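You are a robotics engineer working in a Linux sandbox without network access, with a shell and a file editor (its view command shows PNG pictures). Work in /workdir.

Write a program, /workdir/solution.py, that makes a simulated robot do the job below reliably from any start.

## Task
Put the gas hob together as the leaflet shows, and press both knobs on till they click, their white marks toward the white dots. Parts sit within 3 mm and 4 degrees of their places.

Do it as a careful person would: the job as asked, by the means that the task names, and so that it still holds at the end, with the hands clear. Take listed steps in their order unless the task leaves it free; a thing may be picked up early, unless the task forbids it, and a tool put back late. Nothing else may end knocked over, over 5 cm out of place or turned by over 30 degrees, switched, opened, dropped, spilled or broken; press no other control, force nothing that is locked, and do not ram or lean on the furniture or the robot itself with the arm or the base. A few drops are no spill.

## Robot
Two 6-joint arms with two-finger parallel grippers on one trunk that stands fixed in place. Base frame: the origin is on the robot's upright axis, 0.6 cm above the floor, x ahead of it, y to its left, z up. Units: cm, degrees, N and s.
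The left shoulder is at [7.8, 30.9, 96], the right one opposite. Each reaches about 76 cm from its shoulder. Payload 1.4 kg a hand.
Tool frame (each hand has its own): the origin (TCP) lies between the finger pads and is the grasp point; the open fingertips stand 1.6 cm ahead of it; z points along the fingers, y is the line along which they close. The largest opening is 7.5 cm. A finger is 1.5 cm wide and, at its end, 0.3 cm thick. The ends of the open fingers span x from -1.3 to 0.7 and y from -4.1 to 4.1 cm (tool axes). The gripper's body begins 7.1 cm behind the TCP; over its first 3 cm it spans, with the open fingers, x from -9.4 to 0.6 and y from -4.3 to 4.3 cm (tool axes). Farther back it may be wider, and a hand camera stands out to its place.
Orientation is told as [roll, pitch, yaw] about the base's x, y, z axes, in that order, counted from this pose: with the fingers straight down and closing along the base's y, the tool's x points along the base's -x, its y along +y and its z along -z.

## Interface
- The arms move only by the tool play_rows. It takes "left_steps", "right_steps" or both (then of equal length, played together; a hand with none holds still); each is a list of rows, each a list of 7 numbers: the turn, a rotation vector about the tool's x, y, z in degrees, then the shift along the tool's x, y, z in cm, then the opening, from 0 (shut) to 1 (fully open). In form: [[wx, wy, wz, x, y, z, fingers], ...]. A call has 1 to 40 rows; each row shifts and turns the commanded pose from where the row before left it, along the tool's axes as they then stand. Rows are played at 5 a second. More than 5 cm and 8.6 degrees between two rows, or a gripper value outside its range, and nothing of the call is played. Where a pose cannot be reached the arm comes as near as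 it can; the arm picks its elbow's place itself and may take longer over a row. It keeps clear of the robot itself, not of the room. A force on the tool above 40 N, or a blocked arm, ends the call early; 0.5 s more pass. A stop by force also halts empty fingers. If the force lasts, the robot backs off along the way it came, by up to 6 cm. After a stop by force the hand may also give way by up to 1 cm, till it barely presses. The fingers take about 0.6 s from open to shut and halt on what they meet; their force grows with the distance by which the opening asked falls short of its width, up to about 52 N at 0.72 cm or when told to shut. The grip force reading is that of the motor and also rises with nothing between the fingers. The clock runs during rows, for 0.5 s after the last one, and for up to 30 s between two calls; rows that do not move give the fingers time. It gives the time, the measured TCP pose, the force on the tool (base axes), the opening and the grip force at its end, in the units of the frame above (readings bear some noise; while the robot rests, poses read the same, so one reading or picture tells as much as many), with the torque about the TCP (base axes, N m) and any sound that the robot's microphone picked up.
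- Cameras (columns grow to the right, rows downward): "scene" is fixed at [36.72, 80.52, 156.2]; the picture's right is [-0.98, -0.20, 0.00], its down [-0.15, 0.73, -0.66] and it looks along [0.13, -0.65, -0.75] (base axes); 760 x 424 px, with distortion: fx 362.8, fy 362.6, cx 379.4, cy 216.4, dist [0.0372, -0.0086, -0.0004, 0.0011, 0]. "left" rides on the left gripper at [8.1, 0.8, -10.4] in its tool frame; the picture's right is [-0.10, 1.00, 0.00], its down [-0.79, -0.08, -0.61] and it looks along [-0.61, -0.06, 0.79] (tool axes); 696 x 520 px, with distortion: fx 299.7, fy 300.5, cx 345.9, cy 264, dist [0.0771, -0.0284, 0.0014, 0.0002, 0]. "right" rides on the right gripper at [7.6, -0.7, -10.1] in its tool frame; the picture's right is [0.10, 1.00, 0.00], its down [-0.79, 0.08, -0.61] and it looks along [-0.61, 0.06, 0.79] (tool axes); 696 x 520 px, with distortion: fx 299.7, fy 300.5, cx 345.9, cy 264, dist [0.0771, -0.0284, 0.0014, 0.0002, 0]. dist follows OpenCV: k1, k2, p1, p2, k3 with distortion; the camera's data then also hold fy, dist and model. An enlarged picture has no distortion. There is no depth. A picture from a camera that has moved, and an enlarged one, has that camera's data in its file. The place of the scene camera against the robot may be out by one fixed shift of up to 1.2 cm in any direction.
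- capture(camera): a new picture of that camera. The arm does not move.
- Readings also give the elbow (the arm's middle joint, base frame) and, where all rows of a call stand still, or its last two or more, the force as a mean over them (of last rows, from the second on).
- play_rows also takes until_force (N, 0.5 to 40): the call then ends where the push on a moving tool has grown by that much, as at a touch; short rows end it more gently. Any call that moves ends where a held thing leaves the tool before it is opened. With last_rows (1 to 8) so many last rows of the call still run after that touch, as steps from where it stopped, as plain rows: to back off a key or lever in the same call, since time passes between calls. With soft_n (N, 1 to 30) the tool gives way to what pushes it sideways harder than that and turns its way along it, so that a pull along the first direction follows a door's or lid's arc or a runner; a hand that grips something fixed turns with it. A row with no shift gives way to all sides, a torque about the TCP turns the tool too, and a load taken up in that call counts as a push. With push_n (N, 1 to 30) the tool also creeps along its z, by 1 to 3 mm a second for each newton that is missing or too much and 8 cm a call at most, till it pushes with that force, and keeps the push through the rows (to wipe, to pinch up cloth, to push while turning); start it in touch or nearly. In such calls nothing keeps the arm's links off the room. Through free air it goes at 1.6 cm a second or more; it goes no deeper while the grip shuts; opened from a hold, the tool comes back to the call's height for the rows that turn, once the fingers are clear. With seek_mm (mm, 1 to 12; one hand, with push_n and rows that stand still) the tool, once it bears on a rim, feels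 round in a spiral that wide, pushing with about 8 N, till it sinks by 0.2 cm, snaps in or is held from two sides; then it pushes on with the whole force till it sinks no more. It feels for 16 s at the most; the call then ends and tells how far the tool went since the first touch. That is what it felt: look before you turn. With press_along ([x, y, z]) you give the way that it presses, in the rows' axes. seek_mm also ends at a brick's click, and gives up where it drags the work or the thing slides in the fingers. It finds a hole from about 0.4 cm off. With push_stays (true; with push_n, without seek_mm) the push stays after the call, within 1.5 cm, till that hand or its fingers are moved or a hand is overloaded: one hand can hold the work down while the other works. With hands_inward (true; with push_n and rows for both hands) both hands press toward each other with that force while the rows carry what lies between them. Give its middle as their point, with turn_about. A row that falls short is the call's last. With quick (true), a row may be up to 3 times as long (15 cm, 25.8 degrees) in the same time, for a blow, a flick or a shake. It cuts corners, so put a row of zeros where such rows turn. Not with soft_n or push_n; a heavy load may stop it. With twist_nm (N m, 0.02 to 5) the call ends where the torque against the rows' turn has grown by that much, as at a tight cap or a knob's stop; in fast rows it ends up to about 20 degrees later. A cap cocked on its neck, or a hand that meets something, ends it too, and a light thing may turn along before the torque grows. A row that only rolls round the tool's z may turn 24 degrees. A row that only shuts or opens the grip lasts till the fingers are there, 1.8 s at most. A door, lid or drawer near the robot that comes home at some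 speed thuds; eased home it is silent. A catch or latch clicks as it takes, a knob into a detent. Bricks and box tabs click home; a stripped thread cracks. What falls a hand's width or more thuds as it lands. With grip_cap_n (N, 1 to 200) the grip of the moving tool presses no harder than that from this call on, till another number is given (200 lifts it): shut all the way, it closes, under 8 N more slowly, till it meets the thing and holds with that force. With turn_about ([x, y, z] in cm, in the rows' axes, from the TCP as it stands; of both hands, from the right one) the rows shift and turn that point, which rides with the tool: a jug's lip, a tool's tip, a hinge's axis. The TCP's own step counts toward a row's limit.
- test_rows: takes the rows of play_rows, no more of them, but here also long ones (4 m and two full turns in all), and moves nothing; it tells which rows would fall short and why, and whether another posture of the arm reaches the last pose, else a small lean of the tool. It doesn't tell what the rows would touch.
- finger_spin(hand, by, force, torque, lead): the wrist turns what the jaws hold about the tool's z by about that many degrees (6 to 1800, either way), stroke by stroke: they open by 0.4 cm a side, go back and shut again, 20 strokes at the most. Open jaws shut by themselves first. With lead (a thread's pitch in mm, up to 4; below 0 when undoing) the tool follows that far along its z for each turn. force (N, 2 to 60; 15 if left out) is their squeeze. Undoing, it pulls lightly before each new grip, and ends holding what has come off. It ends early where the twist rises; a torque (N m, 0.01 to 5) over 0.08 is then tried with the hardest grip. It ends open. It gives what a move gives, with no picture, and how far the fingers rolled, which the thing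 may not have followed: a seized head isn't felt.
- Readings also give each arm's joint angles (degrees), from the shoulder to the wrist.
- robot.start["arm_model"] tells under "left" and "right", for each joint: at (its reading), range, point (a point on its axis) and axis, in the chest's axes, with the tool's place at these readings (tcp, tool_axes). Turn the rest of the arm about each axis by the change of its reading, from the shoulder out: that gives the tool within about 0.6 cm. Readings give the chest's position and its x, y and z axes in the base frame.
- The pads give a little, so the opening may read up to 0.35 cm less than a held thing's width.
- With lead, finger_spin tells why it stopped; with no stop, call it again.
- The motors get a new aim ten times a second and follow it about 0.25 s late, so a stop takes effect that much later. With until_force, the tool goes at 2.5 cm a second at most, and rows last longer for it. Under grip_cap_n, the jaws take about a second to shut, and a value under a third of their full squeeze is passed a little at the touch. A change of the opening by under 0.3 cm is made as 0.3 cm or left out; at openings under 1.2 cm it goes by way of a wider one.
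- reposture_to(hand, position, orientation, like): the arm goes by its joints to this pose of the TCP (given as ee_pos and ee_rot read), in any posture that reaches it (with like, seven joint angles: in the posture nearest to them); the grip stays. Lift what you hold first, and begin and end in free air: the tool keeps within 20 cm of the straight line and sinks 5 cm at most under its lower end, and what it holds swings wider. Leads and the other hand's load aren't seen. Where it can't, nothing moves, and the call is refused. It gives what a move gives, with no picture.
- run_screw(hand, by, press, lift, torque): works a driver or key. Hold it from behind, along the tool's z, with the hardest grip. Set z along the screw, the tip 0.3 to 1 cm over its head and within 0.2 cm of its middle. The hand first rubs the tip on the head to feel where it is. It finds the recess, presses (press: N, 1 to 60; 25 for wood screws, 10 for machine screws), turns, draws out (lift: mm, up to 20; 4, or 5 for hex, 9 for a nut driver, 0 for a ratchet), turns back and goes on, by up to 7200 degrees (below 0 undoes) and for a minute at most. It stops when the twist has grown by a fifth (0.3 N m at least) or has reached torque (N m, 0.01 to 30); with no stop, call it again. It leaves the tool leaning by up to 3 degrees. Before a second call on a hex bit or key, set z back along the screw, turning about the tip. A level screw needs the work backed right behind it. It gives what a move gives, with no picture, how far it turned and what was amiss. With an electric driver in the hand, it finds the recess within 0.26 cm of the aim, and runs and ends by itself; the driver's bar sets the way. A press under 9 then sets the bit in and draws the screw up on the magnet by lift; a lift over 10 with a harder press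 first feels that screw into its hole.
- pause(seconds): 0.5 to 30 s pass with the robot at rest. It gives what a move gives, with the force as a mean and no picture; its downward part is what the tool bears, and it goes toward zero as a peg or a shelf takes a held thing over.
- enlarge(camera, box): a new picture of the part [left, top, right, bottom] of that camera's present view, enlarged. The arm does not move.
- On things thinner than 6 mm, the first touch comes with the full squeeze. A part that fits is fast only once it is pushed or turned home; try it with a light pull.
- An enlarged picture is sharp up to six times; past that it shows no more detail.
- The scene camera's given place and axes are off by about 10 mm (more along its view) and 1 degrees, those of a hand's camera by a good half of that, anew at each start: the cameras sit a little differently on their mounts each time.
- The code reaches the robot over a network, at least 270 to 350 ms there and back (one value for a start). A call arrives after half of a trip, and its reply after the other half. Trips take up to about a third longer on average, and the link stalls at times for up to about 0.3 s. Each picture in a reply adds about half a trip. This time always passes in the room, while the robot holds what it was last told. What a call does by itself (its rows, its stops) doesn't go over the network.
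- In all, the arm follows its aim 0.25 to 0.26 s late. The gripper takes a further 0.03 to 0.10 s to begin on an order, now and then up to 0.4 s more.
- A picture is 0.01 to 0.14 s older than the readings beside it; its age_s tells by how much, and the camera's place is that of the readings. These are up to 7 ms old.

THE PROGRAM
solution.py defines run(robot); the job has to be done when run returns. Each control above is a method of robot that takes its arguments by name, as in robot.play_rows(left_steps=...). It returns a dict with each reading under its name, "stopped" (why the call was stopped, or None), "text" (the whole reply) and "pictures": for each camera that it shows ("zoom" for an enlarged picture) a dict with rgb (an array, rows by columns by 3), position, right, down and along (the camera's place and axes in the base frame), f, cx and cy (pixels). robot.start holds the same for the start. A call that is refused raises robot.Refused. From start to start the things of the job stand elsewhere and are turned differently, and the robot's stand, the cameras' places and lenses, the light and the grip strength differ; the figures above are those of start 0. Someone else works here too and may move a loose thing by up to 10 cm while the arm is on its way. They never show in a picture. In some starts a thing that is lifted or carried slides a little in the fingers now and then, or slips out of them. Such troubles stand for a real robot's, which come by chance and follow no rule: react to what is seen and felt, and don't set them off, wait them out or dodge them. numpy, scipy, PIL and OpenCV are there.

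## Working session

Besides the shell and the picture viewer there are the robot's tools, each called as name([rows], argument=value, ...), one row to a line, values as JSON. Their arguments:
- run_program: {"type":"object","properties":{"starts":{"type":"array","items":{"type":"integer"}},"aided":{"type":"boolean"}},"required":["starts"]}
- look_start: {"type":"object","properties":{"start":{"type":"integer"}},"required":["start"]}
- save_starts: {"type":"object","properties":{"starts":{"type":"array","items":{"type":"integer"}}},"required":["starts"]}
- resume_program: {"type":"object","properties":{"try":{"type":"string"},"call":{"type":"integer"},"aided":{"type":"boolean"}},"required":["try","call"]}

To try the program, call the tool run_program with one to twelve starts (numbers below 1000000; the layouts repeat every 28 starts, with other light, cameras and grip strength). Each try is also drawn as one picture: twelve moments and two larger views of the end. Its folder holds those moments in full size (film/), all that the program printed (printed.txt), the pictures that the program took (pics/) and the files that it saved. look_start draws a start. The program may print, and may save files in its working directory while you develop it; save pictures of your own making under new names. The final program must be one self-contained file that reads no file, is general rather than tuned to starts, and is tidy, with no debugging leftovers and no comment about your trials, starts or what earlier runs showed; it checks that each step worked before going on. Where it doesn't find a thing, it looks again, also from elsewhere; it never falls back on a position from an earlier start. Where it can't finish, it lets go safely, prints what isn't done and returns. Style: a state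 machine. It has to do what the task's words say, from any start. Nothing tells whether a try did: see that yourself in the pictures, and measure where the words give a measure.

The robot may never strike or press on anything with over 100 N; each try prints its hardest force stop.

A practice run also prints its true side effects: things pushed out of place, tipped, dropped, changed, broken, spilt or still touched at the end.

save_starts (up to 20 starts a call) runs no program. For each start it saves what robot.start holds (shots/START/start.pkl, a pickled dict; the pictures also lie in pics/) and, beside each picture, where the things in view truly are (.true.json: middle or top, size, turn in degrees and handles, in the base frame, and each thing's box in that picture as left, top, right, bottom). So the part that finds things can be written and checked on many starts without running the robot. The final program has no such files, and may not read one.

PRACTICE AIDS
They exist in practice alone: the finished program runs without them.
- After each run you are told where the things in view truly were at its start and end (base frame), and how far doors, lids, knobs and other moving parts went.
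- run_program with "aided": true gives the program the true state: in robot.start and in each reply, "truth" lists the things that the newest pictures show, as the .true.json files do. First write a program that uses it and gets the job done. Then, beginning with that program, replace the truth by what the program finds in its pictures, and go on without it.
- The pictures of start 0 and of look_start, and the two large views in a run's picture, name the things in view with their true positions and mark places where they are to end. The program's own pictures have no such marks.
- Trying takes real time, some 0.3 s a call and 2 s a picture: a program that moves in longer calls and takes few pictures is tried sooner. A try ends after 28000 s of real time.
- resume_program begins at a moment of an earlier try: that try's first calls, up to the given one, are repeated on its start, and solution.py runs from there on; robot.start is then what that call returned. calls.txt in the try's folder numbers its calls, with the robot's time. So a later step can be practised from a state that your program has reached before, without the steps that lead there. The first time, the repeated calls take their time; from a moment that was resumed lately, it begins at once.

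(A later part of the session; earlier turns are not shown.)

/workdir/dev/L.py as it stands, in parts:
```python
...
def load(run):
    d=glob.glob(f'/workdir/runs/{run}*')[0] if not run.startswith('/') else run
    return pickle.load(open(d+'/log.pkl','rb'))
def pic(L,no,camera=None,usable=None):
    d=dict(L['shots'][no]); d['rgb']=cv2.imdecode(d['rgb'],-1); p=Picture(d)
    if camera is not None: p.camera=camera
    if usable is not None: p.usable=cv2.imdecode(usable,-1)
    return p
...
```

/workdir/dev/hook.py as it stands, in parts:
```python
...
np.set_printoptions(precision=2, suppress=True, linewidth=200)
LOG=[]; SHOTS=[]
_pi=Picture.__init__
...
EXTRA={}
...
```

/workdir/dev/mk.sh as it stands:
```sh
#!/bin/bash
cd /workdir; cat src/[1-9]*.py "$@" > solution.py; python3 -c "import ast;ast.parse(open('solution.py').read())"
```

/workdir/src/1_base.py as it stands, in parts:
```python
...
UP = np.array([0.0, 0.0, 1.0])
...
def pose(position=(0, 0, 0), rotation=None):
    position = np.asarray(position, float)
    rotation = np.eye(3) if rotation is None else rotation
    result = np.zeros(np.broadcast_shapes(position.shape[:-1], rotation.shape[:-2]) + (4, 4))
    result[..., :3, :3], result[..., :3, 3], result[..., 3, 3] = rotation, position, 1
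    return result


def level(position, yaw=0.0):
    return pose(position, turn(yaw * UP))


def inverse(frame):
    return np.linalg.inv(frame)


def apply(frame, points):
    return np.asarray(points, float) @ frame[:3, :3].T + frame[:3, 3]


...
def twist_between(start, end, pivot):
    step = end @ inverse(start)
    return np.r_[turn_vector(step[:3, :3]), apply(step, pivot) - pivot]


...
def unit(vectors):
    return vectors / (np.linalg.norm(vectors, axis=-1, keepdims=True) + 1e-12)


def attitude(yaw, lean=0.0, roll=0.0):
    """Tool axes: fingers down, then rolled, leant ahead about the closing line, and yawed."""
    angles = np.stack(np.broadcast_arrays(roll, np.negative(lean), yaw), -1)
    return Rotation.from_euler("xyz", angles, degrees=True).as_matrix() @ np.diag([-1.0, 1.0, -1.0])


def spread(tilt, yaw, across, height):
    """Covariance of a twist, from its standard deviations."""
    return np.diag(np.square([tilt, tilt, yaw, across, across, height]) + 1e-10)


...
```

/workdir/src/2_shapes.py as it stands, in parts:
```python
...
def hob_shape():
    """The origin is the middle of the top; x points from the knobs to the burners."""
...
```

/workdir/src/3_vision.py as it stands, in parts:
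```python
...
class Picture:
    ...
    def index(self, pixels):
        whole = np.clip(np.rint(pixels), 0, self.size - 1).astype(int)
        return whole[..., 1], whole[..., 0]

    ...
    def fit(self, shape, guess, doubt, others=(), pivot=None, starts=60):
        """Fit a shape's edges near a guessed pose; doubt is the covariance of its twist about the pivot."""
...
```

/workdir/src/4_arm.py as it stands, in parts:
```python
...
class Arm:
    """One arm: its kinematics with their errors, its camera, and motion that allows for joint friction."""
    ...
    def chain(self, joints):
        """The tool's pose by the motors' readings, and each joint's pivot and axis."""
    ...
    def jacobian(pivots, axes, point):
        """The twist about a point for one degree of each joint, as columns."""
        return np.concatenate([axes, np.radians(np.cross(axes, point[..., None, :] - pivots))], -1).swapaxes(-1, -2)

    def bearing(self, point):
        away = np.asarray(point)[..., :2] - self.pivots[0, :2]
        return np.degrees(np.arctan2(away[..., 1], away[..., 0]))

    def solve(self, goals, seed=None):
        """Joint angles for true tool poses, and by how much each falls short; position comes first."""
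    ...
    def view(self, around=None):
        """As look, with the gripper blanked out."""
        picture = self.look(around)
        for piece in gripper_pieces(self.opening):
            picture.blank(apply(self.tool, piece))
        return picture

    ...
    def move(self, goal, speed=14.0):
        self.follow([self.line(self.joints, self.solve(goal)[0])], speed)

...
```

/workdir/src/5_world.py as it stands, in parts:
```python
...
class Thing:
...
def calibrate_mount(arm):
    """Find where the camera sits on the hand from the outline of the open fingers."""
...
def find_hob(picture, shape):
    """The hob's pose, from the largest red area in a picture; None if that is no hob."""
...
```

View /workdir/view/a.png

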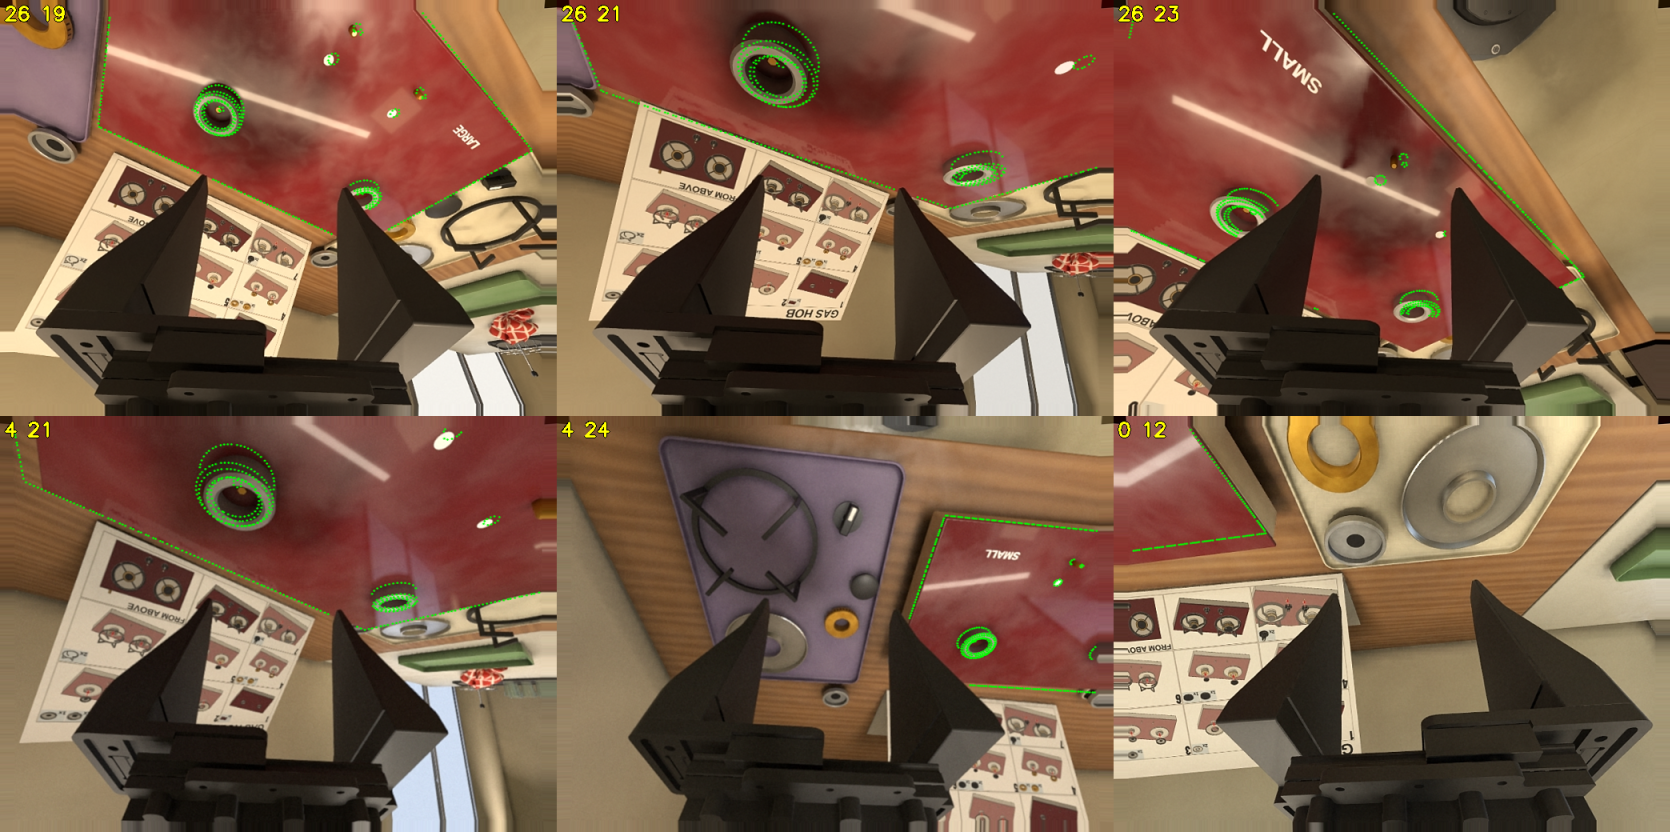

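```bash
cd /workdir/dev && cat > k1.py <<'EOF'
from B import *
class R: pass
D=[]
for s in (0,4,8,13,14,15,21,22,24,26):
    L=load(f'012_start{s}'); r=R(); r.start=pickle.load(open(f'../shots/{s}/start.pkl','rb'))
    arms=[Arm(r,x) for x in ('left','right')]; nom=[a.mount.copy() for a in arms]; seen=set()
    for k in (0,1):
        a=arms[k]; E=[e for e in L['log'] if (e['no']>=13)==k]
        def joints(no):
            p=L['shots'][no]; cam=pose(p['position'],Rotation.from_matrix(np.c_[p['right'],p['down'],p['along']]).as_matrix())
            a.limits=np.array([[-170,170],[-88,118],[2,175],[-88,88],[2,178],[-118,118]]); return a.solve(cam@inverse(nom[k]))[0]
        m=[e for e in E if e['name']=='fingers'][-1]; mount=inverse(m['pose'])@m['camera']
        fh=max([e for e in E if e['by']=='find_hob'],key=lambda e:e['score']); fh['guess']=fh['pose']; fh['doubt']=fh['doubt']/400
        for e in [fh]+[e for e in E if e['by']=='sight']:
            p=pic(L,e['no'],e['camera'],e['usable']); f=p.fit(hob_shape(),e['guess'],e['doubt']*(1 if e['doubt'][0,0]>4 else 12),(),e['pivot'],500)
            if f.score<.68: print('bad',s,e['no'],f.score); continue
            pv=e['pivot'] if e['pivot'] is not None else e['guess'][:3,3]
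            D.append(dict(s=s,k=k,no=e['no'],q=joints(e['no']),mount=mount,cam=p.camera,hob=f.pose,cov=f.covariance,pivot=pv,H=L['extra']['hob']))
pickle.dump(D,open('k1.pkl','wb'))
for d in D:
    if d['s'] in (0,4): print(d['s'],d['no'],d['q'],np.sqrt(np.diag(d['cov'])))
EOF
python3 k1.py
```

```text
0 2 [36.35  3.77 77.9  81.92 94.34 20.89] [0.21 0.19 0.15 0.05 0.04 0.05]
0 5 [18.35 45.87 41.31 81.57 89.91 -0.25] [0.1  0.17 0.09 0.06 0.04 0.04]
0 6 [13.33 55.12 37.25 79.69 99.9  48.36] [0.17 0.14 0.12 0.03 0.04 0.03]
0 7 [18.73 32.45 86.25 25.67 91.7  -2.91] [0.06 0.12 0.08 0.02 0.02 0.02]
0 8 [ 23.51  50.14  46.3   75.5   84.19 -51.01] [0.09 0.11 0.08 0.03 0.02 0.02]
0 9 [24.7  43.27 68.5  67.27 91.81 -2.82] [0.07 0.16 0.06 0.02 0.03 0.02]
0 10 [-13.35  40.06  53.66  82.01  92.09 -24.44] [0.24 0.26 0.13 0.09 0.07 0.14]
0 11 [ -9.06  62.56  24.93  62.63  86.55 -18.32] [0.46 0.7  0.44 0.36 0.26 0.34]
0 13 [36.41  4.2  77.66 81.76 94.06 20.72] [0.21 0.26 0.15 0.08 0.04 0.1 ]
0 16 [35.6  52.83 29.72 81.29 89.99 -0.07] [0.11 0.18 0.09 0.06 0.05 0.04]
0 17 [27.19 59.94 29.5  82.4  97.   48.51] [0.13 0.14 0.13 0.04 0.04 0.04]
0 18 [30.82 44.89 66.29 37.98 90.1   0.88] [0.05 0.1  0.08 0.02 0.02 0.02]
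0 19 [ 35.77  60.91  28.35  82.04  80.16 -57.78] [0.11 0.1  0.09 0.03 0.02 0.02]
0 20 [40.88 64.57 30.5  82.28 90.3   0.86] [0.12 0.19 0.09 0.02 0.03 0.05]
0 21 [ 5.76 23.52 79.94 80.29 90.79 13.66] [0.23 0.27 0.13 0.08 0.08 0.16]
0 22 [ 2.86 50.03 43.23 70.66 93.78 10.33] [0.49 0.5  0.35 0.27 0.09 0.23]
4 2 [36.44  3.95 77.73 81.88 94.11 20.79] [0.21 0.16 0.14 0.04 0.03 0.05]
4 5 [20.54 40.86 52.25 81.6  89.99 -0.05] [0.11 0.19 0.09 0.06 0.05 0.04]
4 6 [14.06 46.04 54.82 74.61 97.68 48.37] [0.16 0.14 0.13 0.04 0.04 0.03]
4 7 [20.   29.07 92.73 25.62 90.64  0.66] [0.05 0.12 0.08 0.02 0.02 0.02]
4 8 [ 24.67  45.66  55.56  74.05  82.31 -48.44] [0.09 0.1  0.08 0.03 0.02 0.02]
4 9 [26.74 39.99 75.22 66.72 89.98 -0.23] [0.09 0.09 0.05 0.01 0.04 0.02]
4 10 [-13.92  33.16  66.22  81.8   90.66 -19.05] [0.25 0.28 0.14 0.1  0.08 0.14]
4 11 [ -9.84  57.88  29.26  70.02  85.76 -14.  ] [0.52 0.7  0.42 0.39 0.27 0.38]
4 13 [36.33  3.9  78.02 81.55 93.96 20.36] [0.19 0.23 0.12 0.05 0.03 0.08]
4 16 [36.24 52.12 32.55 82.69 89.95 -0.01] [0.1  0.16 0.07 0.05 0.04 0.03]
4 17 [26.95 55.52 37.24 82.11 97.53 48.13] [0.12 0.14 0.11 0.04 0.04 0.03]
4 18 [30.78 38.53 77.26 34.03 89.99  0.1 ] [0.06 0.11 0.09 0.02 0.02 0.02]
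4 19 [ 36.96  58.48  31.49  82.16  83.25 -47.9 ] [0.09 0.1  0.09 0.03 0.02 0.02]
4 20 [41.06 57.9  42.22 82.02 90.46  0.07] [0.12 0.14 0.08 0.02 0.03 0.04]
4 21 [ 3.42 19.13 85.99 79.26 89.93  8.44] [0.23 0.29 0.13 0.08 0.08 0.15]
4 22 [ 1.31 43.6  55.73 66.04 92.49  5.62] [0.54 0.6  0.38 0.31 0.11 0.24]
```

```bash
cd /workdir/dev && cat > k2.py <<'EOF'
from B import *
from scipy.optimize import minimize
class R: pass
D=pickle.load(open('k1.pkl','rb')); G=[]
def feats(a,q):
    tool,P,A=a.chain(q); pv=tool[:3,3]; J=a.jacobian(P,A,pv); F={}
    r=np.radians(q); c=np.radians(np.cumsum(q[1:4])-[0,14,0]); sl=np.sin(c)
    rot=lambda ax,p:np.r_[ax,np.radians(np.cross(ax,pv-p))]; tr=lambda v:np.r_[0,0,0,v]
    for i in range(6):
        F[f'z{i}']=J[:,i]; F[f'lin{i}']=J[:,i]*(r[i]-[0,.6,1,1,1.57,0][i]); 
        for h in (1,2,3):
            F[f'h{h}_{i}|s']=J[:,i]*np.sin(h*r[i]); F[f'h{h}_{i}|c']=J[:,i]*np.cos(h*r[i])
    sag=sl@np.array([[1,0,0],[.7,1,0],[.2,.3,1]])
    for i in range(3): F[f'sag{i}']=J[:,i+1]*sag[i]
    for i,e in enumerate(np.eye(3)):
        F[f'footT|{i}']=tr(e); F[f'footR{i//2}|{i}']=rot(e,P[0]); F[f'toolT{i}']=tr(tool[:3,i]); F[f'toolR|{i}']=rot(tool[:3,i],pv)
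    F['len1']=tr(unit(P[2]-P[1])); F['len2']=tr(unit(P[3]-P[2])); F['side']=tr(A[1]); F['rad']=tr(np.cross(A[1],UP))
    F['tw0']=rot(np.cross(A[1],UP),P[1]); F['tw1']=rot(unit(P[2]-P[1]),P[1]); F['tw2']=rot(unit(P[3]-P[2]),P[2])
    return F,tool
for s in sorted({d['s'] for d in D}):
    r=R(); r.start=pickle.load(open(f'../shots/{s}/start.pkl','rb'))
    for k in (0,1):
        a=Arm(r,('left','right')[k]); E=[d for d in D if d['s']==s and d['k']==k]; off=np.zeros(6); H=E[0]['H']
        for it in range(4):
            X=[];y=[];C=[]
            for d in E:
                F,tool=feats(a,d['q']+off); X.append(np.column_stack(list(F.values())))
                meas=H@inverse(d['hob'])@d['cam']@inverse(d['mount']); y.append(twist_between(tool,meas,tool[:3,3]))
                T=np.eye(6); T[3:,:3]=np.radians(np.cross(np.eye(3),tool[:3,3]-d['pivot'])).T; C.append(T@d['cov']@T.T)
            X=np.vstack(X); y=np.concatenate(y); names=list(F); zi=[names.index(f'z{i}') for i in range(6)]
            y=y+X[:,zi]@off; ci=zi+[i for i,n in enumerate(names) if 'footT' in n]
            off=np.linalg.solve(X[:,ci].T@X[:,ci]+.1*np.eye(9),X[:,ci].T@y)[:6]
        from scipy.linalg import block_diag
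        G.append((X,y,block_diag(*C)))
grp=sorted({n.split('|')[0] for n in names}); gi=np.array([grp.index(n.split('|')[0]) for n in names])
def nll(p,mask,show=False):
    v=(p[gi]*mask[gi])**2; tot=0; A=np.diag([1/ (1.0 if n[0]!='h' and mask[g] else 1e-6) for n,g in zip(names,gi)]); b=0; Ks=[]
    for X,y,C in G:
        K=(X*v)@X.T+C*p[-3]**2+np.diag(np.tile([p[-2]**2]*3+[p[-1]**2]*3,len(y)//6)+1e-6); Ki=inverse(K); Ks.append(Ki); tot+=np.linalg.slogdet(K)[1]; A=A+X.T@Ki@X; b=b+X.T@Ki@y
    m=np.linalg.solve(A,b); g=np.zeros(len(p))
    for (X,y,C),Ki in zip(G,Ks):
        al=Ki@(y-X@m); tot+=(y-X@m)@al; W=Ki-np.outer(al,al)
        np.add.at(g,gi,2*p[gi]*mask[gi]*((W@X)*X).sum(0)); g[-3]+=2*p[-3]*(W*C).sum(); dg=np.diag(W).reshape(-1,6); g[-2]+=2*p[-2]*dg[:,:3].sum(); g[-1]+=2*p[-1]*dg[:,3:].sum()
    if show:
        print('NLL',round(tot/2,1),'noise',np.abs(p[-3:])); print('  sd',{k:round(abs(float(x)),2) for k,x,mm in zip(grp,p,mask) if mm and abs(x)>.02}); se=np.sqrt(np.diag(inverse(A))); print('  mean',{n:round(float(x),2) for n,x,e in zip(names,m,se) if abs(x)>2*e})
    return tot,g
for sel in (('z','sag','foot','tool'),('z','sag','foot','tool','len','side','rad','tw'),('z','sag','foot','tool','lin'),('z','sag','foot','tool','h1'),('z','sag','foot','tool','h2'),('',)):
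    mask=np.array([g.startswith(sel) for g in grp])*1.
    r=minimize(nll,np.r_[np.full(len(grp),.4),1,.1,.1],args=(mask,),jac=True,method='L-BFGS-B'); print(sel); nll(r.x,mask,True)
EOF
OMP_NUM_THREADS=1 python3 k2.py
```

```text
('z', 'sag', 'foot', 'tool')
NLL -832.0 noise [0.29 0.17 0.16]
  sd {'footR0': 0.16, 'footR1': 0.22, 'footT': 0.43, 'sag0': 0.11, 'toolR': 0.2, 'z0': 0.22, 'z3': 2.72, 'z4': 1.13, 'z5': 2.48}
  mean {'z2': 0.96, 'sag0': 0.53, 'sag2': 0.73, 'toolT0': -0.1, 'footR0|1': -1.06, 'toolR|1': -0.14, 'footT|2': -0.34, 'footR1|2': 0.21, 'toolT2': -0.32}
('z', 'sag', 'foot', 'tool', 'len', 'side', 'rad', 'tw')
NLL -866.9 noise [0.3  0.15 0.13]
  sd {'footR0': 0.18, 'footR1': 0.22, 'footT': 0.49, 'len1': 0.3, 'sag0': 0.12, 'side': 0.09, 'toolR': 0.21, 'toolT0': 0.06, 'tw1': 0.33, 'tw2': 0.21, 'z0': 0.22, 'z1': 0.16, 'z2': 0.68, 'z3': 2.98, 'z4': 1.14, 'z5': 2.48}
  mean {'z2': 1.3, 'sag0': 0.62, 'sag1': -0.94, 'sag2': 0.84, 'toolT0': -0.09, 'footR0|1': -1.04, 'toolR|1': -0.14, 'toolT2': -0.37, 'len1': -0.23, 'rad': 0.19}
('z', 'sag', 'foot', 'tool', 'lin')
NLL -850.0 noise [0.25 0.16 0.16]
  sd {'footR0': 0.18, 'footR1': 0.21, 'footT': 0.43, 'lin0': 0.12, 'lin1': 0.19, 'lin2': 0.07, 'lin4': 0.43, 'toolR': 0.2, 'z0': 0.21, 'z2': 0.04, 'z3': 2.75, 'z4': 1.13, 'z5': 2.5}
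  mean {'lin2': -0.34, 'lin3': -0.34, 'sag2': 0.45, 'toolT0': -0.13, 'footR0|1': -1.04, 'toolR|1': -0.25, 'footT|2': -0.39, 'footR1|2': 0.18, 'toolT2': -0.3}
('z', 'sag', 'foot', 'tool', 'h1')
NLL -835.5 noise [0.28 0.16 0.16]
  sd {'footR0': 0.16, 'footR1': 0.21, 'footT': 0.43, 'h1_0': 0.1, 'h1_1': 0.13, 'h1_2': 0.17, 'h1_4': 0.59, 'h1_5': 0.03, 'toolR': 0.19, 'z0': 0.21, 'z3': 2.72, 'z4': 0.96, 'z5': 2.53}
  mean {'sag0': 0.47, 'sag2': 0.72, 'toolT0': -0.1, 'footR0|1': -1.06, 'toolR|1': -0.15, 'footT|2': -0.33, 'footR1|2': 0.2, 'toolT2': -0.3}
('z', 'sag', 'foot', 'tool', 'h2')
NLL -836.3 noise [0.31 0.16 0.16]
  sd {'footR0': 0.16, 'footR1': 0.22, 'footT': 0.43, 'h2_0': 0.05, 'h2_1': 0.07, 'h2_2': 0.09, 'h2_4': 0.28, 'h2_5': 0.07, 'toolR': 0.2, 'z0': 0.22, 'z3': 2.68, 'z4': 1.11, 'z5': 2.52}
  mean {'sag0': 0.48, 'sag2': 0.71, 'toolT0': -0.1, 'footR0|1': -1.06, 'toolR|1': -0.16, 'footT|2': -0.34, 'footR1|2': 0.2, 'toolT2': -0.31}
('',)
NLL -879.1 noise [0.28 0.14 0.13]
  sd {'footR0': 0.2, 'footR1': 0.22, 'footT': 0.48, 'h1_2': 0.07, 'h1_4': 0.72, 'h2_4': 0.14, 'h3_5': 0.03, 'len1': 0.29, 'lin1': 0.15, 'lin4': 0.38, 'side': 0.1, 'toolR': 0.2, 'toolT0': 0.04, 'tw1': 0.33, 'tw2': 0.22, 'z0': 0.22, 'z1': 0.23, 'z2': 0.73, 'z3': 3.0, 'z4': 0.91, 'z5': 2.5}
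  mean {'z1': 1.05, 'toolT0': -0.12, 'footR0|1': -1.02, 'toolR|1': -0.27, 'toolT2': -0.29}
```

```bash
cd /workdir/dev && python3 - <<'EOF'
s=open('k2.py').read(); s=s[:s.index('for sel in')]
s=s.replace("G.append((X,y,block_diag(*C)))","G.append((X,y,block_diag(*C))); EE.append(E)").replace("G=[]","G=[];EE=[]")
s+='''
sd=dict(footR0=.8,footR1=.25,footT=.5,sag0=.5,sag1=.3,sag2=.7,toolR=.25,toolT0=.1,toolT2=.3,z0=.3,z1=.8,z2=.8,z3=3,z4=1.3,z5=2.5)
v=np.array([sd.get(n.split('|')[0],0) for n in names])**2
zi=[names.index(f'z{i}') for i in range(6)]
def f(p,show=False):
    t=0
    for (X,y,C),E in zip(G,EE):
        Js=[X[6*i:6*i+6][:,zi] for i in range(len(E))]
        N=block_diag(*[(J*p[:6]**2)@J.T+np.diag([p[6]**2]*3+[p[7]**2]*3) for J in Js])
        K=(X*v)@X.T+C*p[8]**2+N; al=np.linalg.solve(K,y); t+=np.linalg.slogdet(K)[1]+y@al
        if show and E[0]['s'] in (0,4,21,26):
            for i,(J,d) in enumerate(zip(Js,E)): print(d['s'],d['no'],np.round(d['q']).astype(int),p[:6]**2*(J.T@al[6*i:6*i+6]))
    return t/2
r=minimize(f,np.r_[np.full(6,.2),.1,.05,.5],method='L-BFGS-B'); print(r.fun,np.abs(r.x)); f(r.x,True)
'''
open('k3.py','w').write(s)
EOF
OMP_NUM_THREADS=1 python3 k3.py
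```

```text
-759.082624149094 [0.16 0.   0.   0.15 0.   0.06 0.09 0.13 0.42]
0 2 [36  4 78 82 94 21] [-0.07  0.    0.   -0.03  0.    0.  ]
0 5 [18 46 41 82 90  0] [ 0.01  0.   -0.   -0.01  0.   -0.01]
0 6 [ 13  55  37  80 100  48] [-0.04 -0.   -0.   -0.07  0.   -0.01]
0 7 [19 32 86 26 92 -3] [ 0.01 -0.   -0.   -0.17 -0.   -0.01]
0 8 [ 24  50  46  76  84 -51] [-0.02 -0.   -0.   -0.06  0.   -0.01]
0 9 [25 43 69 67 92 -3] [-0.09  0.    0.    0.07 -0.    0.  ]
0 10 [-13  40  54  82  92 -24] [-0.09 -0.   -0.   -0.06 -0.    0.02]
0 11 [ -9  63  25  63  87 -18] [ 0.19  0.    0.    0.34 -0.    0.01]
0 13 [36  4 78 82 94 21] [ 0.07 -0.   -0.    0.01 -0.    0.  ]
0 16 [36 53 30 81 90  0] [-0.04  0.    0.   -0.11  0.    0.  ]
0 17 [27 60 30 82 97 49] [-0.03  0.    0.    0.12 -0.    0.01]
0 18 [31 45 66 38 90  1] [ 0.03 -0.   -0.   -0.04  0.    0.01]
0 19 [ 36  61  28  82  80 -58] [-0.08  0.    0.    0.14  0.    0.02]
0 20 [41 65 31 82 90  1] [ 0.08  0.   -0.   -0.11 -0.   -0.03]
0 21 [ 6 24 80 80 91 14] [-0.08  0.    0.   -0.09  0.    0.  ]
0 22 [ 3 50 43 71 94 10] [-0.02 -0.   -0.    0.09 -0.   -0.02]
4 2 [36  4 78 82 94 21] [ 0.03 -0.   -0.   -0.04 -0.    0.  ]
4 5 [21 41 52 82 90  0] [-0.1   0.    0.   -0.02 -0.    0.  ]
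4 6 [14 46 55 75 98 48] [-0.07 -0.   -0.   -0.04  0.    0.  ]
4 7 [20 29 93 26 91  1] [ 0.07 -0.   -0.   -0.02  0.   -0.02]
4 8 [ 25  46  56  74  82 -48] [-0.05  0.    0.    0.02  0.    0.  ]
4 9 [27 40 75 67 90  0] [ 0.03  0.    0.    0.07 -0.   -0.01]
4 10 [-14  33  66  82  91 -19] [-0.01  0.   -0.   -0.09 -0.    0.01]
4 11 [-10  58  29  70  86 -14] [ 0.13 -0.    0.    0.11 -0.    0.01]
4 13 [36  4 78 82 94 20] [-0.22 -0.    0.    0.15 -0.    0.04]
4 16 [36 52 33 83 90  0] [ 0.24  0.    0.    0.04 -0.   -0.03]
4 17 [27 56 37 82 98 48] [ 0.18  0.    0.    0.04 -0.   -0.02]
4 18 [31 39 77 34 90  0] [-0.19 -0.   -0.   -0.08  0.   -0.01]
4 19 [ 37  58  31  82  83 -48] [ 0.4   0.    0.    0.03 -0.   -0.06]
4 20 [41 58 42 82 90  0] [-0.04 -0.   -0.   -0.01  0.    0.04]
4 21 [ 3 19 86 79 90  8] [-0.23 -0.   -0.   -0.1   0.    0.01]
4 22 [ 1 44 56 66 92  6] [-0.1   0.   -0.   -0.1   0.    0.03]
21 2 [36  4 77 82 94 20] [-0.13  0.   -0.    0.   -0.    0.03]
21 5 [13 34 63 82 90  0] [-0.02 -0.   -0.   -0.15  0.   -0.01]
21 6 [  8  37  68  71 100  49] [-0.07 -0.    0.    0.06  0.    0.01]
21 7 [ 13  23 100  25  92   3] [ 0.05 -0.   -0.   -0.02  0.   -0.01]
21 8 [ 19  38  67  71  85 -45] [-0.    0.    0.    0.07  0.   -0.  ]
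21 9 [22 35 83 65 92  3] [ 0.05  0.    0.    0.06 -0.   -0.02]
21 10 [-23  23  80  80  93 -14] [ 0.02  0.   -0.   -0.13 -0.   -0.  ]
21 11 [-19  48  46  69  89  -9] [0.06 0.   0.   0.11 0.   0.01]
21 13 [36  4 78 82 94 20] [ 0.    0.   -0.   -0.25  0.   -0.03]
21 16 [40 52 29 81 90  0] [-0.05 -0.   -0.   -0.08  0.    0.03]
21 17 [ 34  58  28  82 103  68] [ 0.08  0.    0.    0.12 -0.   -0.01]
21 18 [37 48 59 35 89  0] [-0.07 -0.   -0.   -0.09  0.   -0.04]
21 19 [ 40  58  28  82  72 -74] [-0.04 -0.    0.    0.09  0.   -0.01]
21 20 [45 63 29 82 89  0] [-0.02  0.    0.    0.2  -0.    0.01]
21 21 [10 34 63 80 89  2] [-0.   -0.   -0.   -0.27 -0.    0.01]
21 22 [ 9 58 28 64 90  1] [ 0.13  0.    0.    0.28 -0.    0.03]
26 2 [36  4 78 82 94 21] [ 0.03 -0.   -0.   -0.1   0.   -0.01]
26 5 [31 41 51 82 90  0] [-0.02 -0.   -0.   -0.1  -0.   -0.01]
26 6 [21 39 66 69 96 48] [ 0.01  0.    0.    0.11 -0.   -0.01]
26 7 [26 25 97 24 88  0] [-0.    0.    0.    0.01  0.   -0.02]
26 8 [ 32  41  61  71  81 -48] [-0.01  0.    0.    0.06  0.   -0.01]
26 9 [36 39 76 66 88  0] [-0.12 -0.   -0.   -0.04 -0.    0.03]
26 10 [-9 16 88 76 89 -8] [-0.09 -0.   -0.   -0.04 -0.    0.01]
26 11 [-7 40 60 61 87 -5] [0.07 0.   0.   0.1  0.   0.01]
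26 13 [36  4 78 82 94 20] [ 0.4 -0.   0.   0.1 -0.  -0. ]
26 16 [32 42 48 82 90  0] [-0.33  0.    0.   -0.07 -0.    0.03]
26 17 [24 46 52 80 97 46] [-0.25  0.   -0.   -0.08  0.   -0.01]
26 18 [29 31 87 33 89 -2] [ 0.48 -0.    0.    0.08 -0.   -0.02]
26 19 [ 34  49  47  82  82 -50] [-0.39  0.    0.    0.03 -0.    0.01]
26 20 [38 46 63 77 89 -3] [ 0.53 -0.   -0.   -0.01  0.   -0.02]
26 21 [-4 22 80 82 89 -7] [ 0.36 -0.    0.    0.13  0.   -0.05]
26 22 [-2 53 37 76 88 -6] [-0.67 -0.   -0.   -0.18  0.    0.06]
```

```bash
cd /workdir && python3 - <<'EOF'
s=open('dev/hook.py').read()
s=s.replace("LOG=[]; SHOTS=[]","LOG=[]; SHOTS=[]; _out=open('log.txt','w'); say=print\ndef print(*a): say(*a,file=_out,flush=True)")
open('dev/hook.py','w').write(s)
EOF
cat > dev/e8.py <<'EOF'
def run(robot):
    a=Arm(robot,'right'); hob=Thing(hob_shape()); EXTRA['D']=[]; sg=-1
    a.move(pose([30,12*sg,108],attitude(-15*sg,12))); hob.pose=find_hob(a.view(),hob.shape); calibrate_mount(a)
    c=apply(hob.pose,[-3,-8,10]); b=a.bearing(c); F=level(c,b); H=hob.pose; dd=spread(3,3,2,2)
    seq=[(x,0,0,20,0) for x in (-6,-3,-1,1,3,5,3,1,-1,-3,-6,-2)]+[(-2,y,0,20,0) for y in (2,4,2,0,-2,-4,-2,0)]+[(-2,0,z,20,0) for z in (2,5,2,0,-2,0)]+[(-2,0,0,l,0) for l in (30,40,30,20,10,20)]+[(-2,0,0,20,y) for y in (15,40,15,0,-15,-40,-15,0)]
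    for x,y,z,l,yaw in seq:
        a.move(pose(apply(F,[x,y,z]),attitude(b+yaw,l))); p=a.view(); f=p.fit(hob.shape,H,dd,(),a.tool[:3,3],500)
        if not EXTRA['D']: H=f.pose; dd=spread(1,1,.7,.7)
        t=twist_between(f.pose,H,a.tool[:3,3]); print((x,y,z,l,yaw),np.round(a.joints,1),round(f.score,2),t[:3]@F[:3,:3],t[3:]@F[:3,:3]); EXTRA['D'].append((a.joints,f.pose))
EOF
dev/mk.sh dev/e8.py dev/hook.py
```

```text
(no output)
```

run_program(starts=[26,4], aided=true)

```text
start 26: the program ran to its end; ended at 145 s after 84 calls; force stops 0; side effects: none; picture: runs/013_start26/film.png
truly, at the start (base frame, cm): gas hob middle [47.4, 1.3, 77.8], turned -89.0 degrees; drip plate middle [62.3, 44.0, 74.9], turned 87.0 degrees; large burner base middle [72.4, 28.2, 75.2], turned 3.0 degrees; large flame ring middle [55.1, 31.4, 75.2], turned 87.0 degrees; large burner cap middle [45.6, 31.7, 75.1], turned 87.0 degrees; pan support middle [43.3, 45.0, 77.3], turned -93.0 degrees; drip plate middle [62.4, -40.5, 74.9], turned 179.0 degrees; small burner base middle [72.6, -27.2, 75.2], turned -175.0 degrees; small flame ring middle [54.4, -28.5, 75.2], turned 89.0 degrees; small burner cap middle [43.8, -25.6, 75.1], turned -66.0 degrees; pan support middle [41.7, -41.4, 77.3], turned -91.0 degrees; gas knob middle [37.1, 31.9, 75.5], turned -128.0 degrees; gas knob middle [36.7, -29.1, 75.5], turned -143.0 degrees; purple burner tray middle [50.8, -37.3, 74.6], turned -91.0 degrees; cream burner tray middle [52.1, 40.4, 74.6], turned -93.0 degrees
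truly, at the end (base frame, cm): gas hob middle [47.4, 1.3, 77.8], turned -89.0 degrees; drip plate middle [62.3, 44.0, 74.9], turned 87.0 degrees; large burner base middle [72.4, 28.2, 75.2], turned 3.0 degrees; large flame ring middle [55.1, 31.4, 75.2], turned 87.0 degrees; large burner cap middle [45.6, 31.7, 75.1], turned 87.0 degrees; pan support middle [43.3, 45.0, 77.3], turned -93.0 degrees; drip plate middle [62.4, -40.5, 74.9], turned 179.0 degrees; small burner base middle [72.6, -27.2, 75.2], turned -175.0 degrees; small flame ring middle [54.4, -28.5, 75.2], turned 89.0 degrees; small burner cap middle [43.8, -25.6, 75.1], turned -66.0 degrees; pan support middle [41.7, -41.4, 77.3], turned -91.0 degrees; gas knob middle [37.1, 31.9, 75.5], turned -128.0 degrees; gas knob middle [36.7, -29.1, 75.5], turned -143.0 degrees; purple burner tray middle [50.8, -37.3, 74.6], turned -91.0 degrees; cream burner tray middle [52.1, 40.4, 74.6], turned -93.0 degrees; hob leaflet middle [79.7, 0.9, 87.2], turned -91.0 degrees

start 4: the program ran to its end; ended at 146 s after 84 calls; force stops 0; side effects: none; picture: runs/013_start4/film.png
truly, at the start (base frame, cm): gas hob middle [49.9, 5.9, 77.0], turned -94.0 degrees; drip plate middle [65.3, 47.9, 74.1], turned 86.0 degrees; large burner base middle [71.0, 33.5, 74.7], turned 110.0 degrees; large flame ring middle [57.8, 35.4, 74.3], turned 86.0 degrees; large burner cap middle [48.3, 35.9, 74.2], turned 86.0 degrees; pan support middle [46.3, 49.3, 76.5], turned -94.0 degrees; drip plate middle [57.0, -39.2, 74.1], turned 85.0 degrees; small burner base middle [71.6, -26.5, 74.3], turned -34.0 degrees; small flame ring middle [51.7, -25.7, 74.3], turned 85.0 degrees; small burner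 cap middle [44.8, -22.4, 74.2], turned -167.0 degrees; pan support middle [38.1, -37.6, 76.5], turned -95.0 degrees; gas knob middle [39.9, 36.4, 74.7], turned -129.0 degrees; gas knob middle [35.1, -25.3, 74.7], turned 67.0 degrees; cream burner tray middle [55.0, 44.5, 73.7], turned -94.0 degrees; purple burner tray middle [47.4, -34.2, 73.7], turned -95.0 degrees
truly, at the end (base frame, cm): gas hob middle [49.9, 5.9, 77.0], turned -94.0 degrees; drip plate middle [65.3, 47.9, 74.1], turned 86.0 degrees; large burner base middle [71.0, 33.5, 74.7], turned 110.0 degrees; large flame ring middle [57.8, 35.4, 74.3], turned 86.0 degrees; large burner cap middle [48.3, 35.9, 74.2], turned 86.0 degrees; pan support middle [46.3, 49.3, 76.5], turned -94.0 degrees; drip plate middle [57.0, -39.2, 74.1], turned 85.0 degrees; small burner base middle [71.6, -26.5, 74.3], turned -34.0 degrees; pan support middle [38.1, -37.6, 76.5], turned -95.0 degrees; gas knob middle [39.9, 36.4, 74.7], turned -129.0 degrees; gas knob middle [35.1, -25.3, 74.7], turned 67.0 degrees; purple burner tray middle [47.4, -34.2, 73.7], turned -95.0 degrees; cream burner tray middle [55.0, 44.5, 73.7], turned -94.0 degrees; hob leaflet middle [83.5, 4.4, 86.3], turned -98.0 degrees
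```

```bash
cd /workdir && grep -v fit# runs/013_start26/log.txt; echo; grep -v fit# runs/013_start4/log.txt | head -26
```

```text
(-6, 0, 0, 20, 0) [ 30.   10.9 116.5  33.3  90.1   0.1] 0.56 [ 0. -0. -0.] [-0.  0. -0.]
(-3, 0, 0, 20, 0) [ 30.1  16.9 109.1  34.5  90.1   0.2] 0.53 [-0.48 -0.64  0.03] [-0.55 -0.13 -0.49]
(-1, 0, 0, 20, 0) [ 30.   20.8 103.6  36.   90.1  -0. ] 0.47 [-0.43 -0.27  0.08] [-0.86 -0.34 -0.47]
(1, 0, 0, 20, 0) [30.2 24.9 97.8 37.6 90.2  0. ] 0.49 [-0.19  0.53 -0.05] [-1.22 -0.86 -2.11]
(3, 0, 0, 20, 0) [29.9 29.  91.5 39.7 89.9  0.1] 0.45 [-0.48  0.01  0.19] [-1.39 -0.91 -1.86]
(5, 0, 0, 20, 0) [30.  33.5 84.4 42.4 90.   0.2] 0.55 [-1.96 -3.06  1.46] [-2.44 -0.53 -2.09]
(3, 0, 0, 20, 0) [29.9 29.4 90.6 40.4 90.  -0. ] 0.56 [-1.82 -3.38  0.31] [-2.07 -0.65 -2.31]
(1, 0, 0, 20, 0) [29.8 25.  96.9 38.5 89.9 -0.1] 0.47 [ 0.03  0.04 -0.24] [-1.41 -0.95 -1.9 ]
(-1, 0, 0, 20, 0) [ 30.2  20.9 102.9  36.5  89.9  -0. ] 0.46 [-0.37 -0.15  0.04] [-0.85 -0.35 -0.44]
(-3, 0, 0, 20, 0) [ 29.9  16.7 108.3  35.1  89.9  -0.1] 0.51 [-0.45 -0.61 -0.06] [-0.53 -0.18 -0.54]
(-6, 0, 0, 20, 0) [ 29.8  10.4 116.3  33.3  89.8  -0.3] 0.56 [ 0.11  0.13 -0.14] [-0.06 -0.19  0.07]
(-2, 0, 0, 20, 0) [ 30.1  19.1 106.2  35.2  89.9   0.2] 0.51 [-0.24 -0.25 -0.05] [-0.78 -0.43 -0.4 ]
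(-2, 2, 0, 20, 0) [ 33.2  18.9 105.7  35.5  91.    3. ] 0.5 [ 0.26 -0.05  0.01] [-0.74 -0.39 -0.35]
(-2, 4, 0, 20, 0) [ 36.3  19.1 105.8  35.5  92.    6. ] 0.44 [ 0.83  0.56 -0.1 ] [-0.9  -0.72 -0.06]
(-2, 2, 0, 20, 0) [ 33.2  18.8 105.6  35.5  91.3   3. ] 0.49 [ 0.24 -0.05 -0.1 ] [-0.69 -0.41 -0.33]
(-2, 0, 0, 20, 0) [ 30.1  19.  106.   35.5  90.3   0.2] 0.52 [-0.32 -0.28 -0.02] [-0.76 -0.4  -0.44]
(-2, -2, 0, 20, 0) [ 26.9  19.1 105.8  35.7  89.1  -2.8] 0.45 [-0.27  0.5  -0.04] [-0.26  0.28 -0.13]
(-2, -4, 0, 20, 0) [ 23.8  19.3 105.6  35.7  88.1  -5.8] 0.53 [-0.85  0.24 -0.1 ] [-1.52 -1.11 -1.28]
(-2, -2, 0, 20, 0) [ 27.   18.9 105.9  35.6  88.9  -2.7] 0.44 [-0.61  0.19 -0.02] [-0.37  0.2  -0.2 ]
(-2, 0, 0, 20, 0) [ 30.2  18.7 106.1  35.5  90.1   0.2] 0.52 [-0.22 -0.2   0.06] [-0.72 -0.34 -0.38]
(-2, 0, 2, 20, 0) [ 30.   17.1 103.2  39.6  90.1   0.1] 0.44 [-0.28 -0.24 -0.14] [-0.35  0.02 -0.41]
(-2, 0, 5, 20, 0) [30.  15.4 98.7 45.9 90.1  0.1] 0.55 [-0.47  0.03 -0.22] [-1.03 -0.79 -1.29]
(-2, 0, 2, 20, 0) [ 30.1  17.4 103.3  39.7  90.1   0.1] 0.45 [-0.25 -0.27 -0.15] [-0.39 -0.04 -0.41]
(-2, 0, 0, 20, 0) [ 30.1  18.9 106.1  35.4  90.1   0.1] 0.52 [-0.28 -0.34 -0.14] [-0.73 -0.42 -0.42]
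(-2, 0, -2, 20, 0) [ 30.1  20.5 108.8  31.2  90.1   0.2] 0.54 [-0.69 -0.93 -0.06] [-0.9  -0.39 -0.68]
(-2, 0, 0, 20, 0) [ 30.1  18.4 106.3  35.2  90.   -0.1] 0.5 [-0.33 -0.23 -0.09] [-0.71 -0.4  -0.39]
(-2, 0, 0, 30, 0) [ 30.   11.2 118.   21.   89.7   0.1] 0.46 [ 0.04 -0.25 -0.08] [-0.75 -0.54 -0.07]
(-2, 0, 0, 40, 0) [ 29.9   4.9 129.8   5.3  90.    0.2] 0.44 [ 0.43 -0.23 -0.16] [-0.82 -0.67  0.3 ]
(-2, 0, 0, 30, 0) [ 30.   11.4 118.9  20.   90.3   0. ] 0.47 [-0.07 -0.47 -0.06] [-0.78 -0.59 -0.13]
(-2, 0, 0, 20, 0) [ 30.1  18.9 106.4  35.   90.1  -0.1] 0.52 [-0.32 -0.36 -0.02] [-0.78 -0.4  -0.46]
(-2, 0, 0, 10, 0) [30.  27.3 93.5 49.6 90.2 -0.1] 0.54 [-0.73 -0.07  0.07] [-0.75 -0.25 -0.65]
(-2, 0, 0, 20, 0) [ 30.   18.9 105.8  35.8  89.9   0. ] 0.51 [-0.35 -0.1  -0.1 ] [-0.69 -0.38 -0.36]
(-2, 0, 0, 20, 15) [ 29.3  18.9 105.7  36.   84.8 -14.5] 0.49 [ 0.11  1.22 -0.24] [-1.35 -0.64  0.51]
(-2, 0, 0, 20, 40) [ 28.4  20.7 103.5  40.9  77.  -39.6] 0.44 [-0.49  1.22 -0.17] [-0.75 -0.97 -0.31]
(-2, 0, 0, 20, 15) [ 29.5  18.8 105.7  36.5  84.5 -14.7] 0.45 [-0.25  0.17  0.  ] [-0.67  0.01 -0.27]
(-2, 0, 0, 20, 0) [ 30.2  18.7 105.8  35.6  89.7   0.2] 0.5 [-0.21 -0.23  0.09] [-0.76 -0.35 -0.41]
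(-2, 0, 0, 20, -15) [ 30.7  18.7 105.9  36.1  95.1  14.9] 0.44 [-0.71 -0.33 -0.02] [-1.8  -0.62 -1.1 ]
(-2, 0, 0, 20, -40) [ 31.8  20.6 103.6  40.9 103.1  39.8] 0.34 [ 0.14  0.29 -0.02] [-0.88 -0.73  0.12]
(-2, 0, 0, 20, -15) [ 30.5  18.8 105.8  36.5  95.1  14.9] 0.44 [-1.   0.5 -0.3] [-1.7  -0.57 -0.8 ]
(-2, 0, 0, 20, 0) [ 29.9  18.8 105.8  35.5  90.    0.3] 0.51 [-0.36 -0.31 -0.09] [-0.74 -0.39 -0.44]

(-6, 0, 0, 20, 0) [ 33.7  24.  101.8  34.7  90.1   0.1] 0.8 [ 0.  0. -0.] [0. 0. 0.]
(-3, 0, 0, 20, 0) [33.7 30.6 92.1 37.7 90.1  0.2] 0.76 [0.08 0.09 0.05] [ 0.04  0.02 -0.31]
(-1, 0, 0, 20, 0) [33.7 34.3 85.6 40.2 90.1  0.2] 0.77 [-0.03  0.1  -0.03] [-0.06  0.12 -0.42]
(1, 0, 0, 20, 0) [33.8 38.9 78.1 43.  90.1 -0.1] 0.77 [ 0.04  0.14 -0.01] [-0.02  0.02 -0.62]
(3, 0, 0, 20, 0) [33.8 43.9 69.5 46.7 90.1  0. ] 0.8 [-0.04  0.2   0.01] [-0.09  0.07 -0.78]
(5, 0, 0, 20, 0) [33.8 49.4 59.7 50.9 90.2  0. ] 0.8 [0.04 0.23 0.19] [-0.16  0.13 -0.89]
(3, 0, 0, 20, 0) [33.7 44.3 69.2 47.1 90.1 -0. ] 0.81 [-0.07  0.21  0.08] [-0.08  0.12 -0.79]
(1, 0, 0, 20, 0) [33.8 39.2 77.8 43.7 90.1 -0.1] 0.78 [ 0.02  0.24 -0.03] [-0.01 -0.01 -0.64]
(-1, 0, 0, 20, 0) [33.8 34.6 85.2 40.7 90.1 -0.1] 0.76 [-0.07  0.12 -0.07] [-0.04  0.02 -0.42]
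(-3, 0, 0, 20, 0) [33.7 30.4 91.7 38.3 90.1 -0.1] 0.76 [0.07 0.08 0.1 ] [ 0.06 -0.03 -0.33]
(-6, 0, 0, 20, 0) [ 33.6  24.1 101.   35.3  90.   -0.2] 0.78 [-0.04  0.03  0.14] [ 0.02  0.06 -0.03]
(-2, 0, 0, 20, 0) [33.8 32.5 88.7 39.1 90.1 -0.1] 0.76 [0.03 0.06 0.14] [ 0.01  0.01 -0.4 ]
(-2, 2, 0, 20, 0) [36.5 32.5 88.4 39.2 90.8  2.5] 0.77 [0.13 0.11 0.18] [-0.06  0.17 -0.35]
(-2, 4, 0, 20, 0) [39.  32.4 88.3 39.2 91.7  5. ] 0.77 [0.42 0.18 0.19] [-0.07  0.25 -0.36]
(-2, 2, 0, 20, 0) [36.3 32.5 88.3 39.2 90.9  2.3] 0.76 [ 0.13  0.13 -0.02] [-0.04  0.09 -0.34]
(-2, 0, 0, 20, 0) [33.7 32.5 88.5 39.3 90.2 -0.1] 0.76 [-0.03  0.06  0.09] [ 0.02  0.01 -0.39]
(-2, -2, 0, 20, 0) [31.  32.6 88.4 39.3 89.2 -2.4] 0.76 [-0.05  0.17  0.01] [ 0.06 -0.1  -0.37]
(-2, -4, 0, 20, 0) [28.4 32.7 88.2 39.4 88.4 -5. ] 0.76 [-0.26  0.03 -0.01] [ 0.05 -0.07 -0.38]
(-2, -2, 0, 20, 0) [31.2 32.5 88.3 39.4 89.2 -2.4] 0.75 [-0.05  0.12  0.1 ] [ 0.06 -0.03 -0.37]
(-2, 0, 0, 20, 0) [34.  32.2 88.9 39.3 90.   0.2] 0.75 [0.1  0.06 0.15] [ 0.04  0.01 -0.38]
(-2, 0, 2, 20, 0) [33.8 30.7 86.8 42.4 90.  -0.1] 0.75 [0.17 0.15 0.08] [ 0.18 -0.   -0.39]
(-2, 0, 5, 20, 0) [33.8 29.7 80.9 49.3 90.  -0.1] 0.78 [-0.01  0.   -0.05] [ 0.38  0.1  -0.39]
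(-2, 0, 2, 20, 0) [33.8 31.1 86.2 43.3 90.  -0.1] 0.75 [0.12 0.1  0.  ] [ 0.17 -0.05 -0.39]
(-2, 0, 0, 20, 0) [33.9 32.6 88.7 39.4 90.  -0. ] 0.77 [0.07 0.05 0.03] [ 0.   -0.1  -0.41]
(-2, 0, -2, 20, 0) [33.8 33.9 91.4 35.5 90.   0. ] 0.79 [0.05 0.09 0.1 ] [-0.11 -0.07 -0.33]
(-2, 0, 0, 20, 0) [33.7 32.7 87.9 39.6 90.  -0.1] 0.75 [0.08 0.09 0.18] [ 0.02  0.06 -0.42]
```

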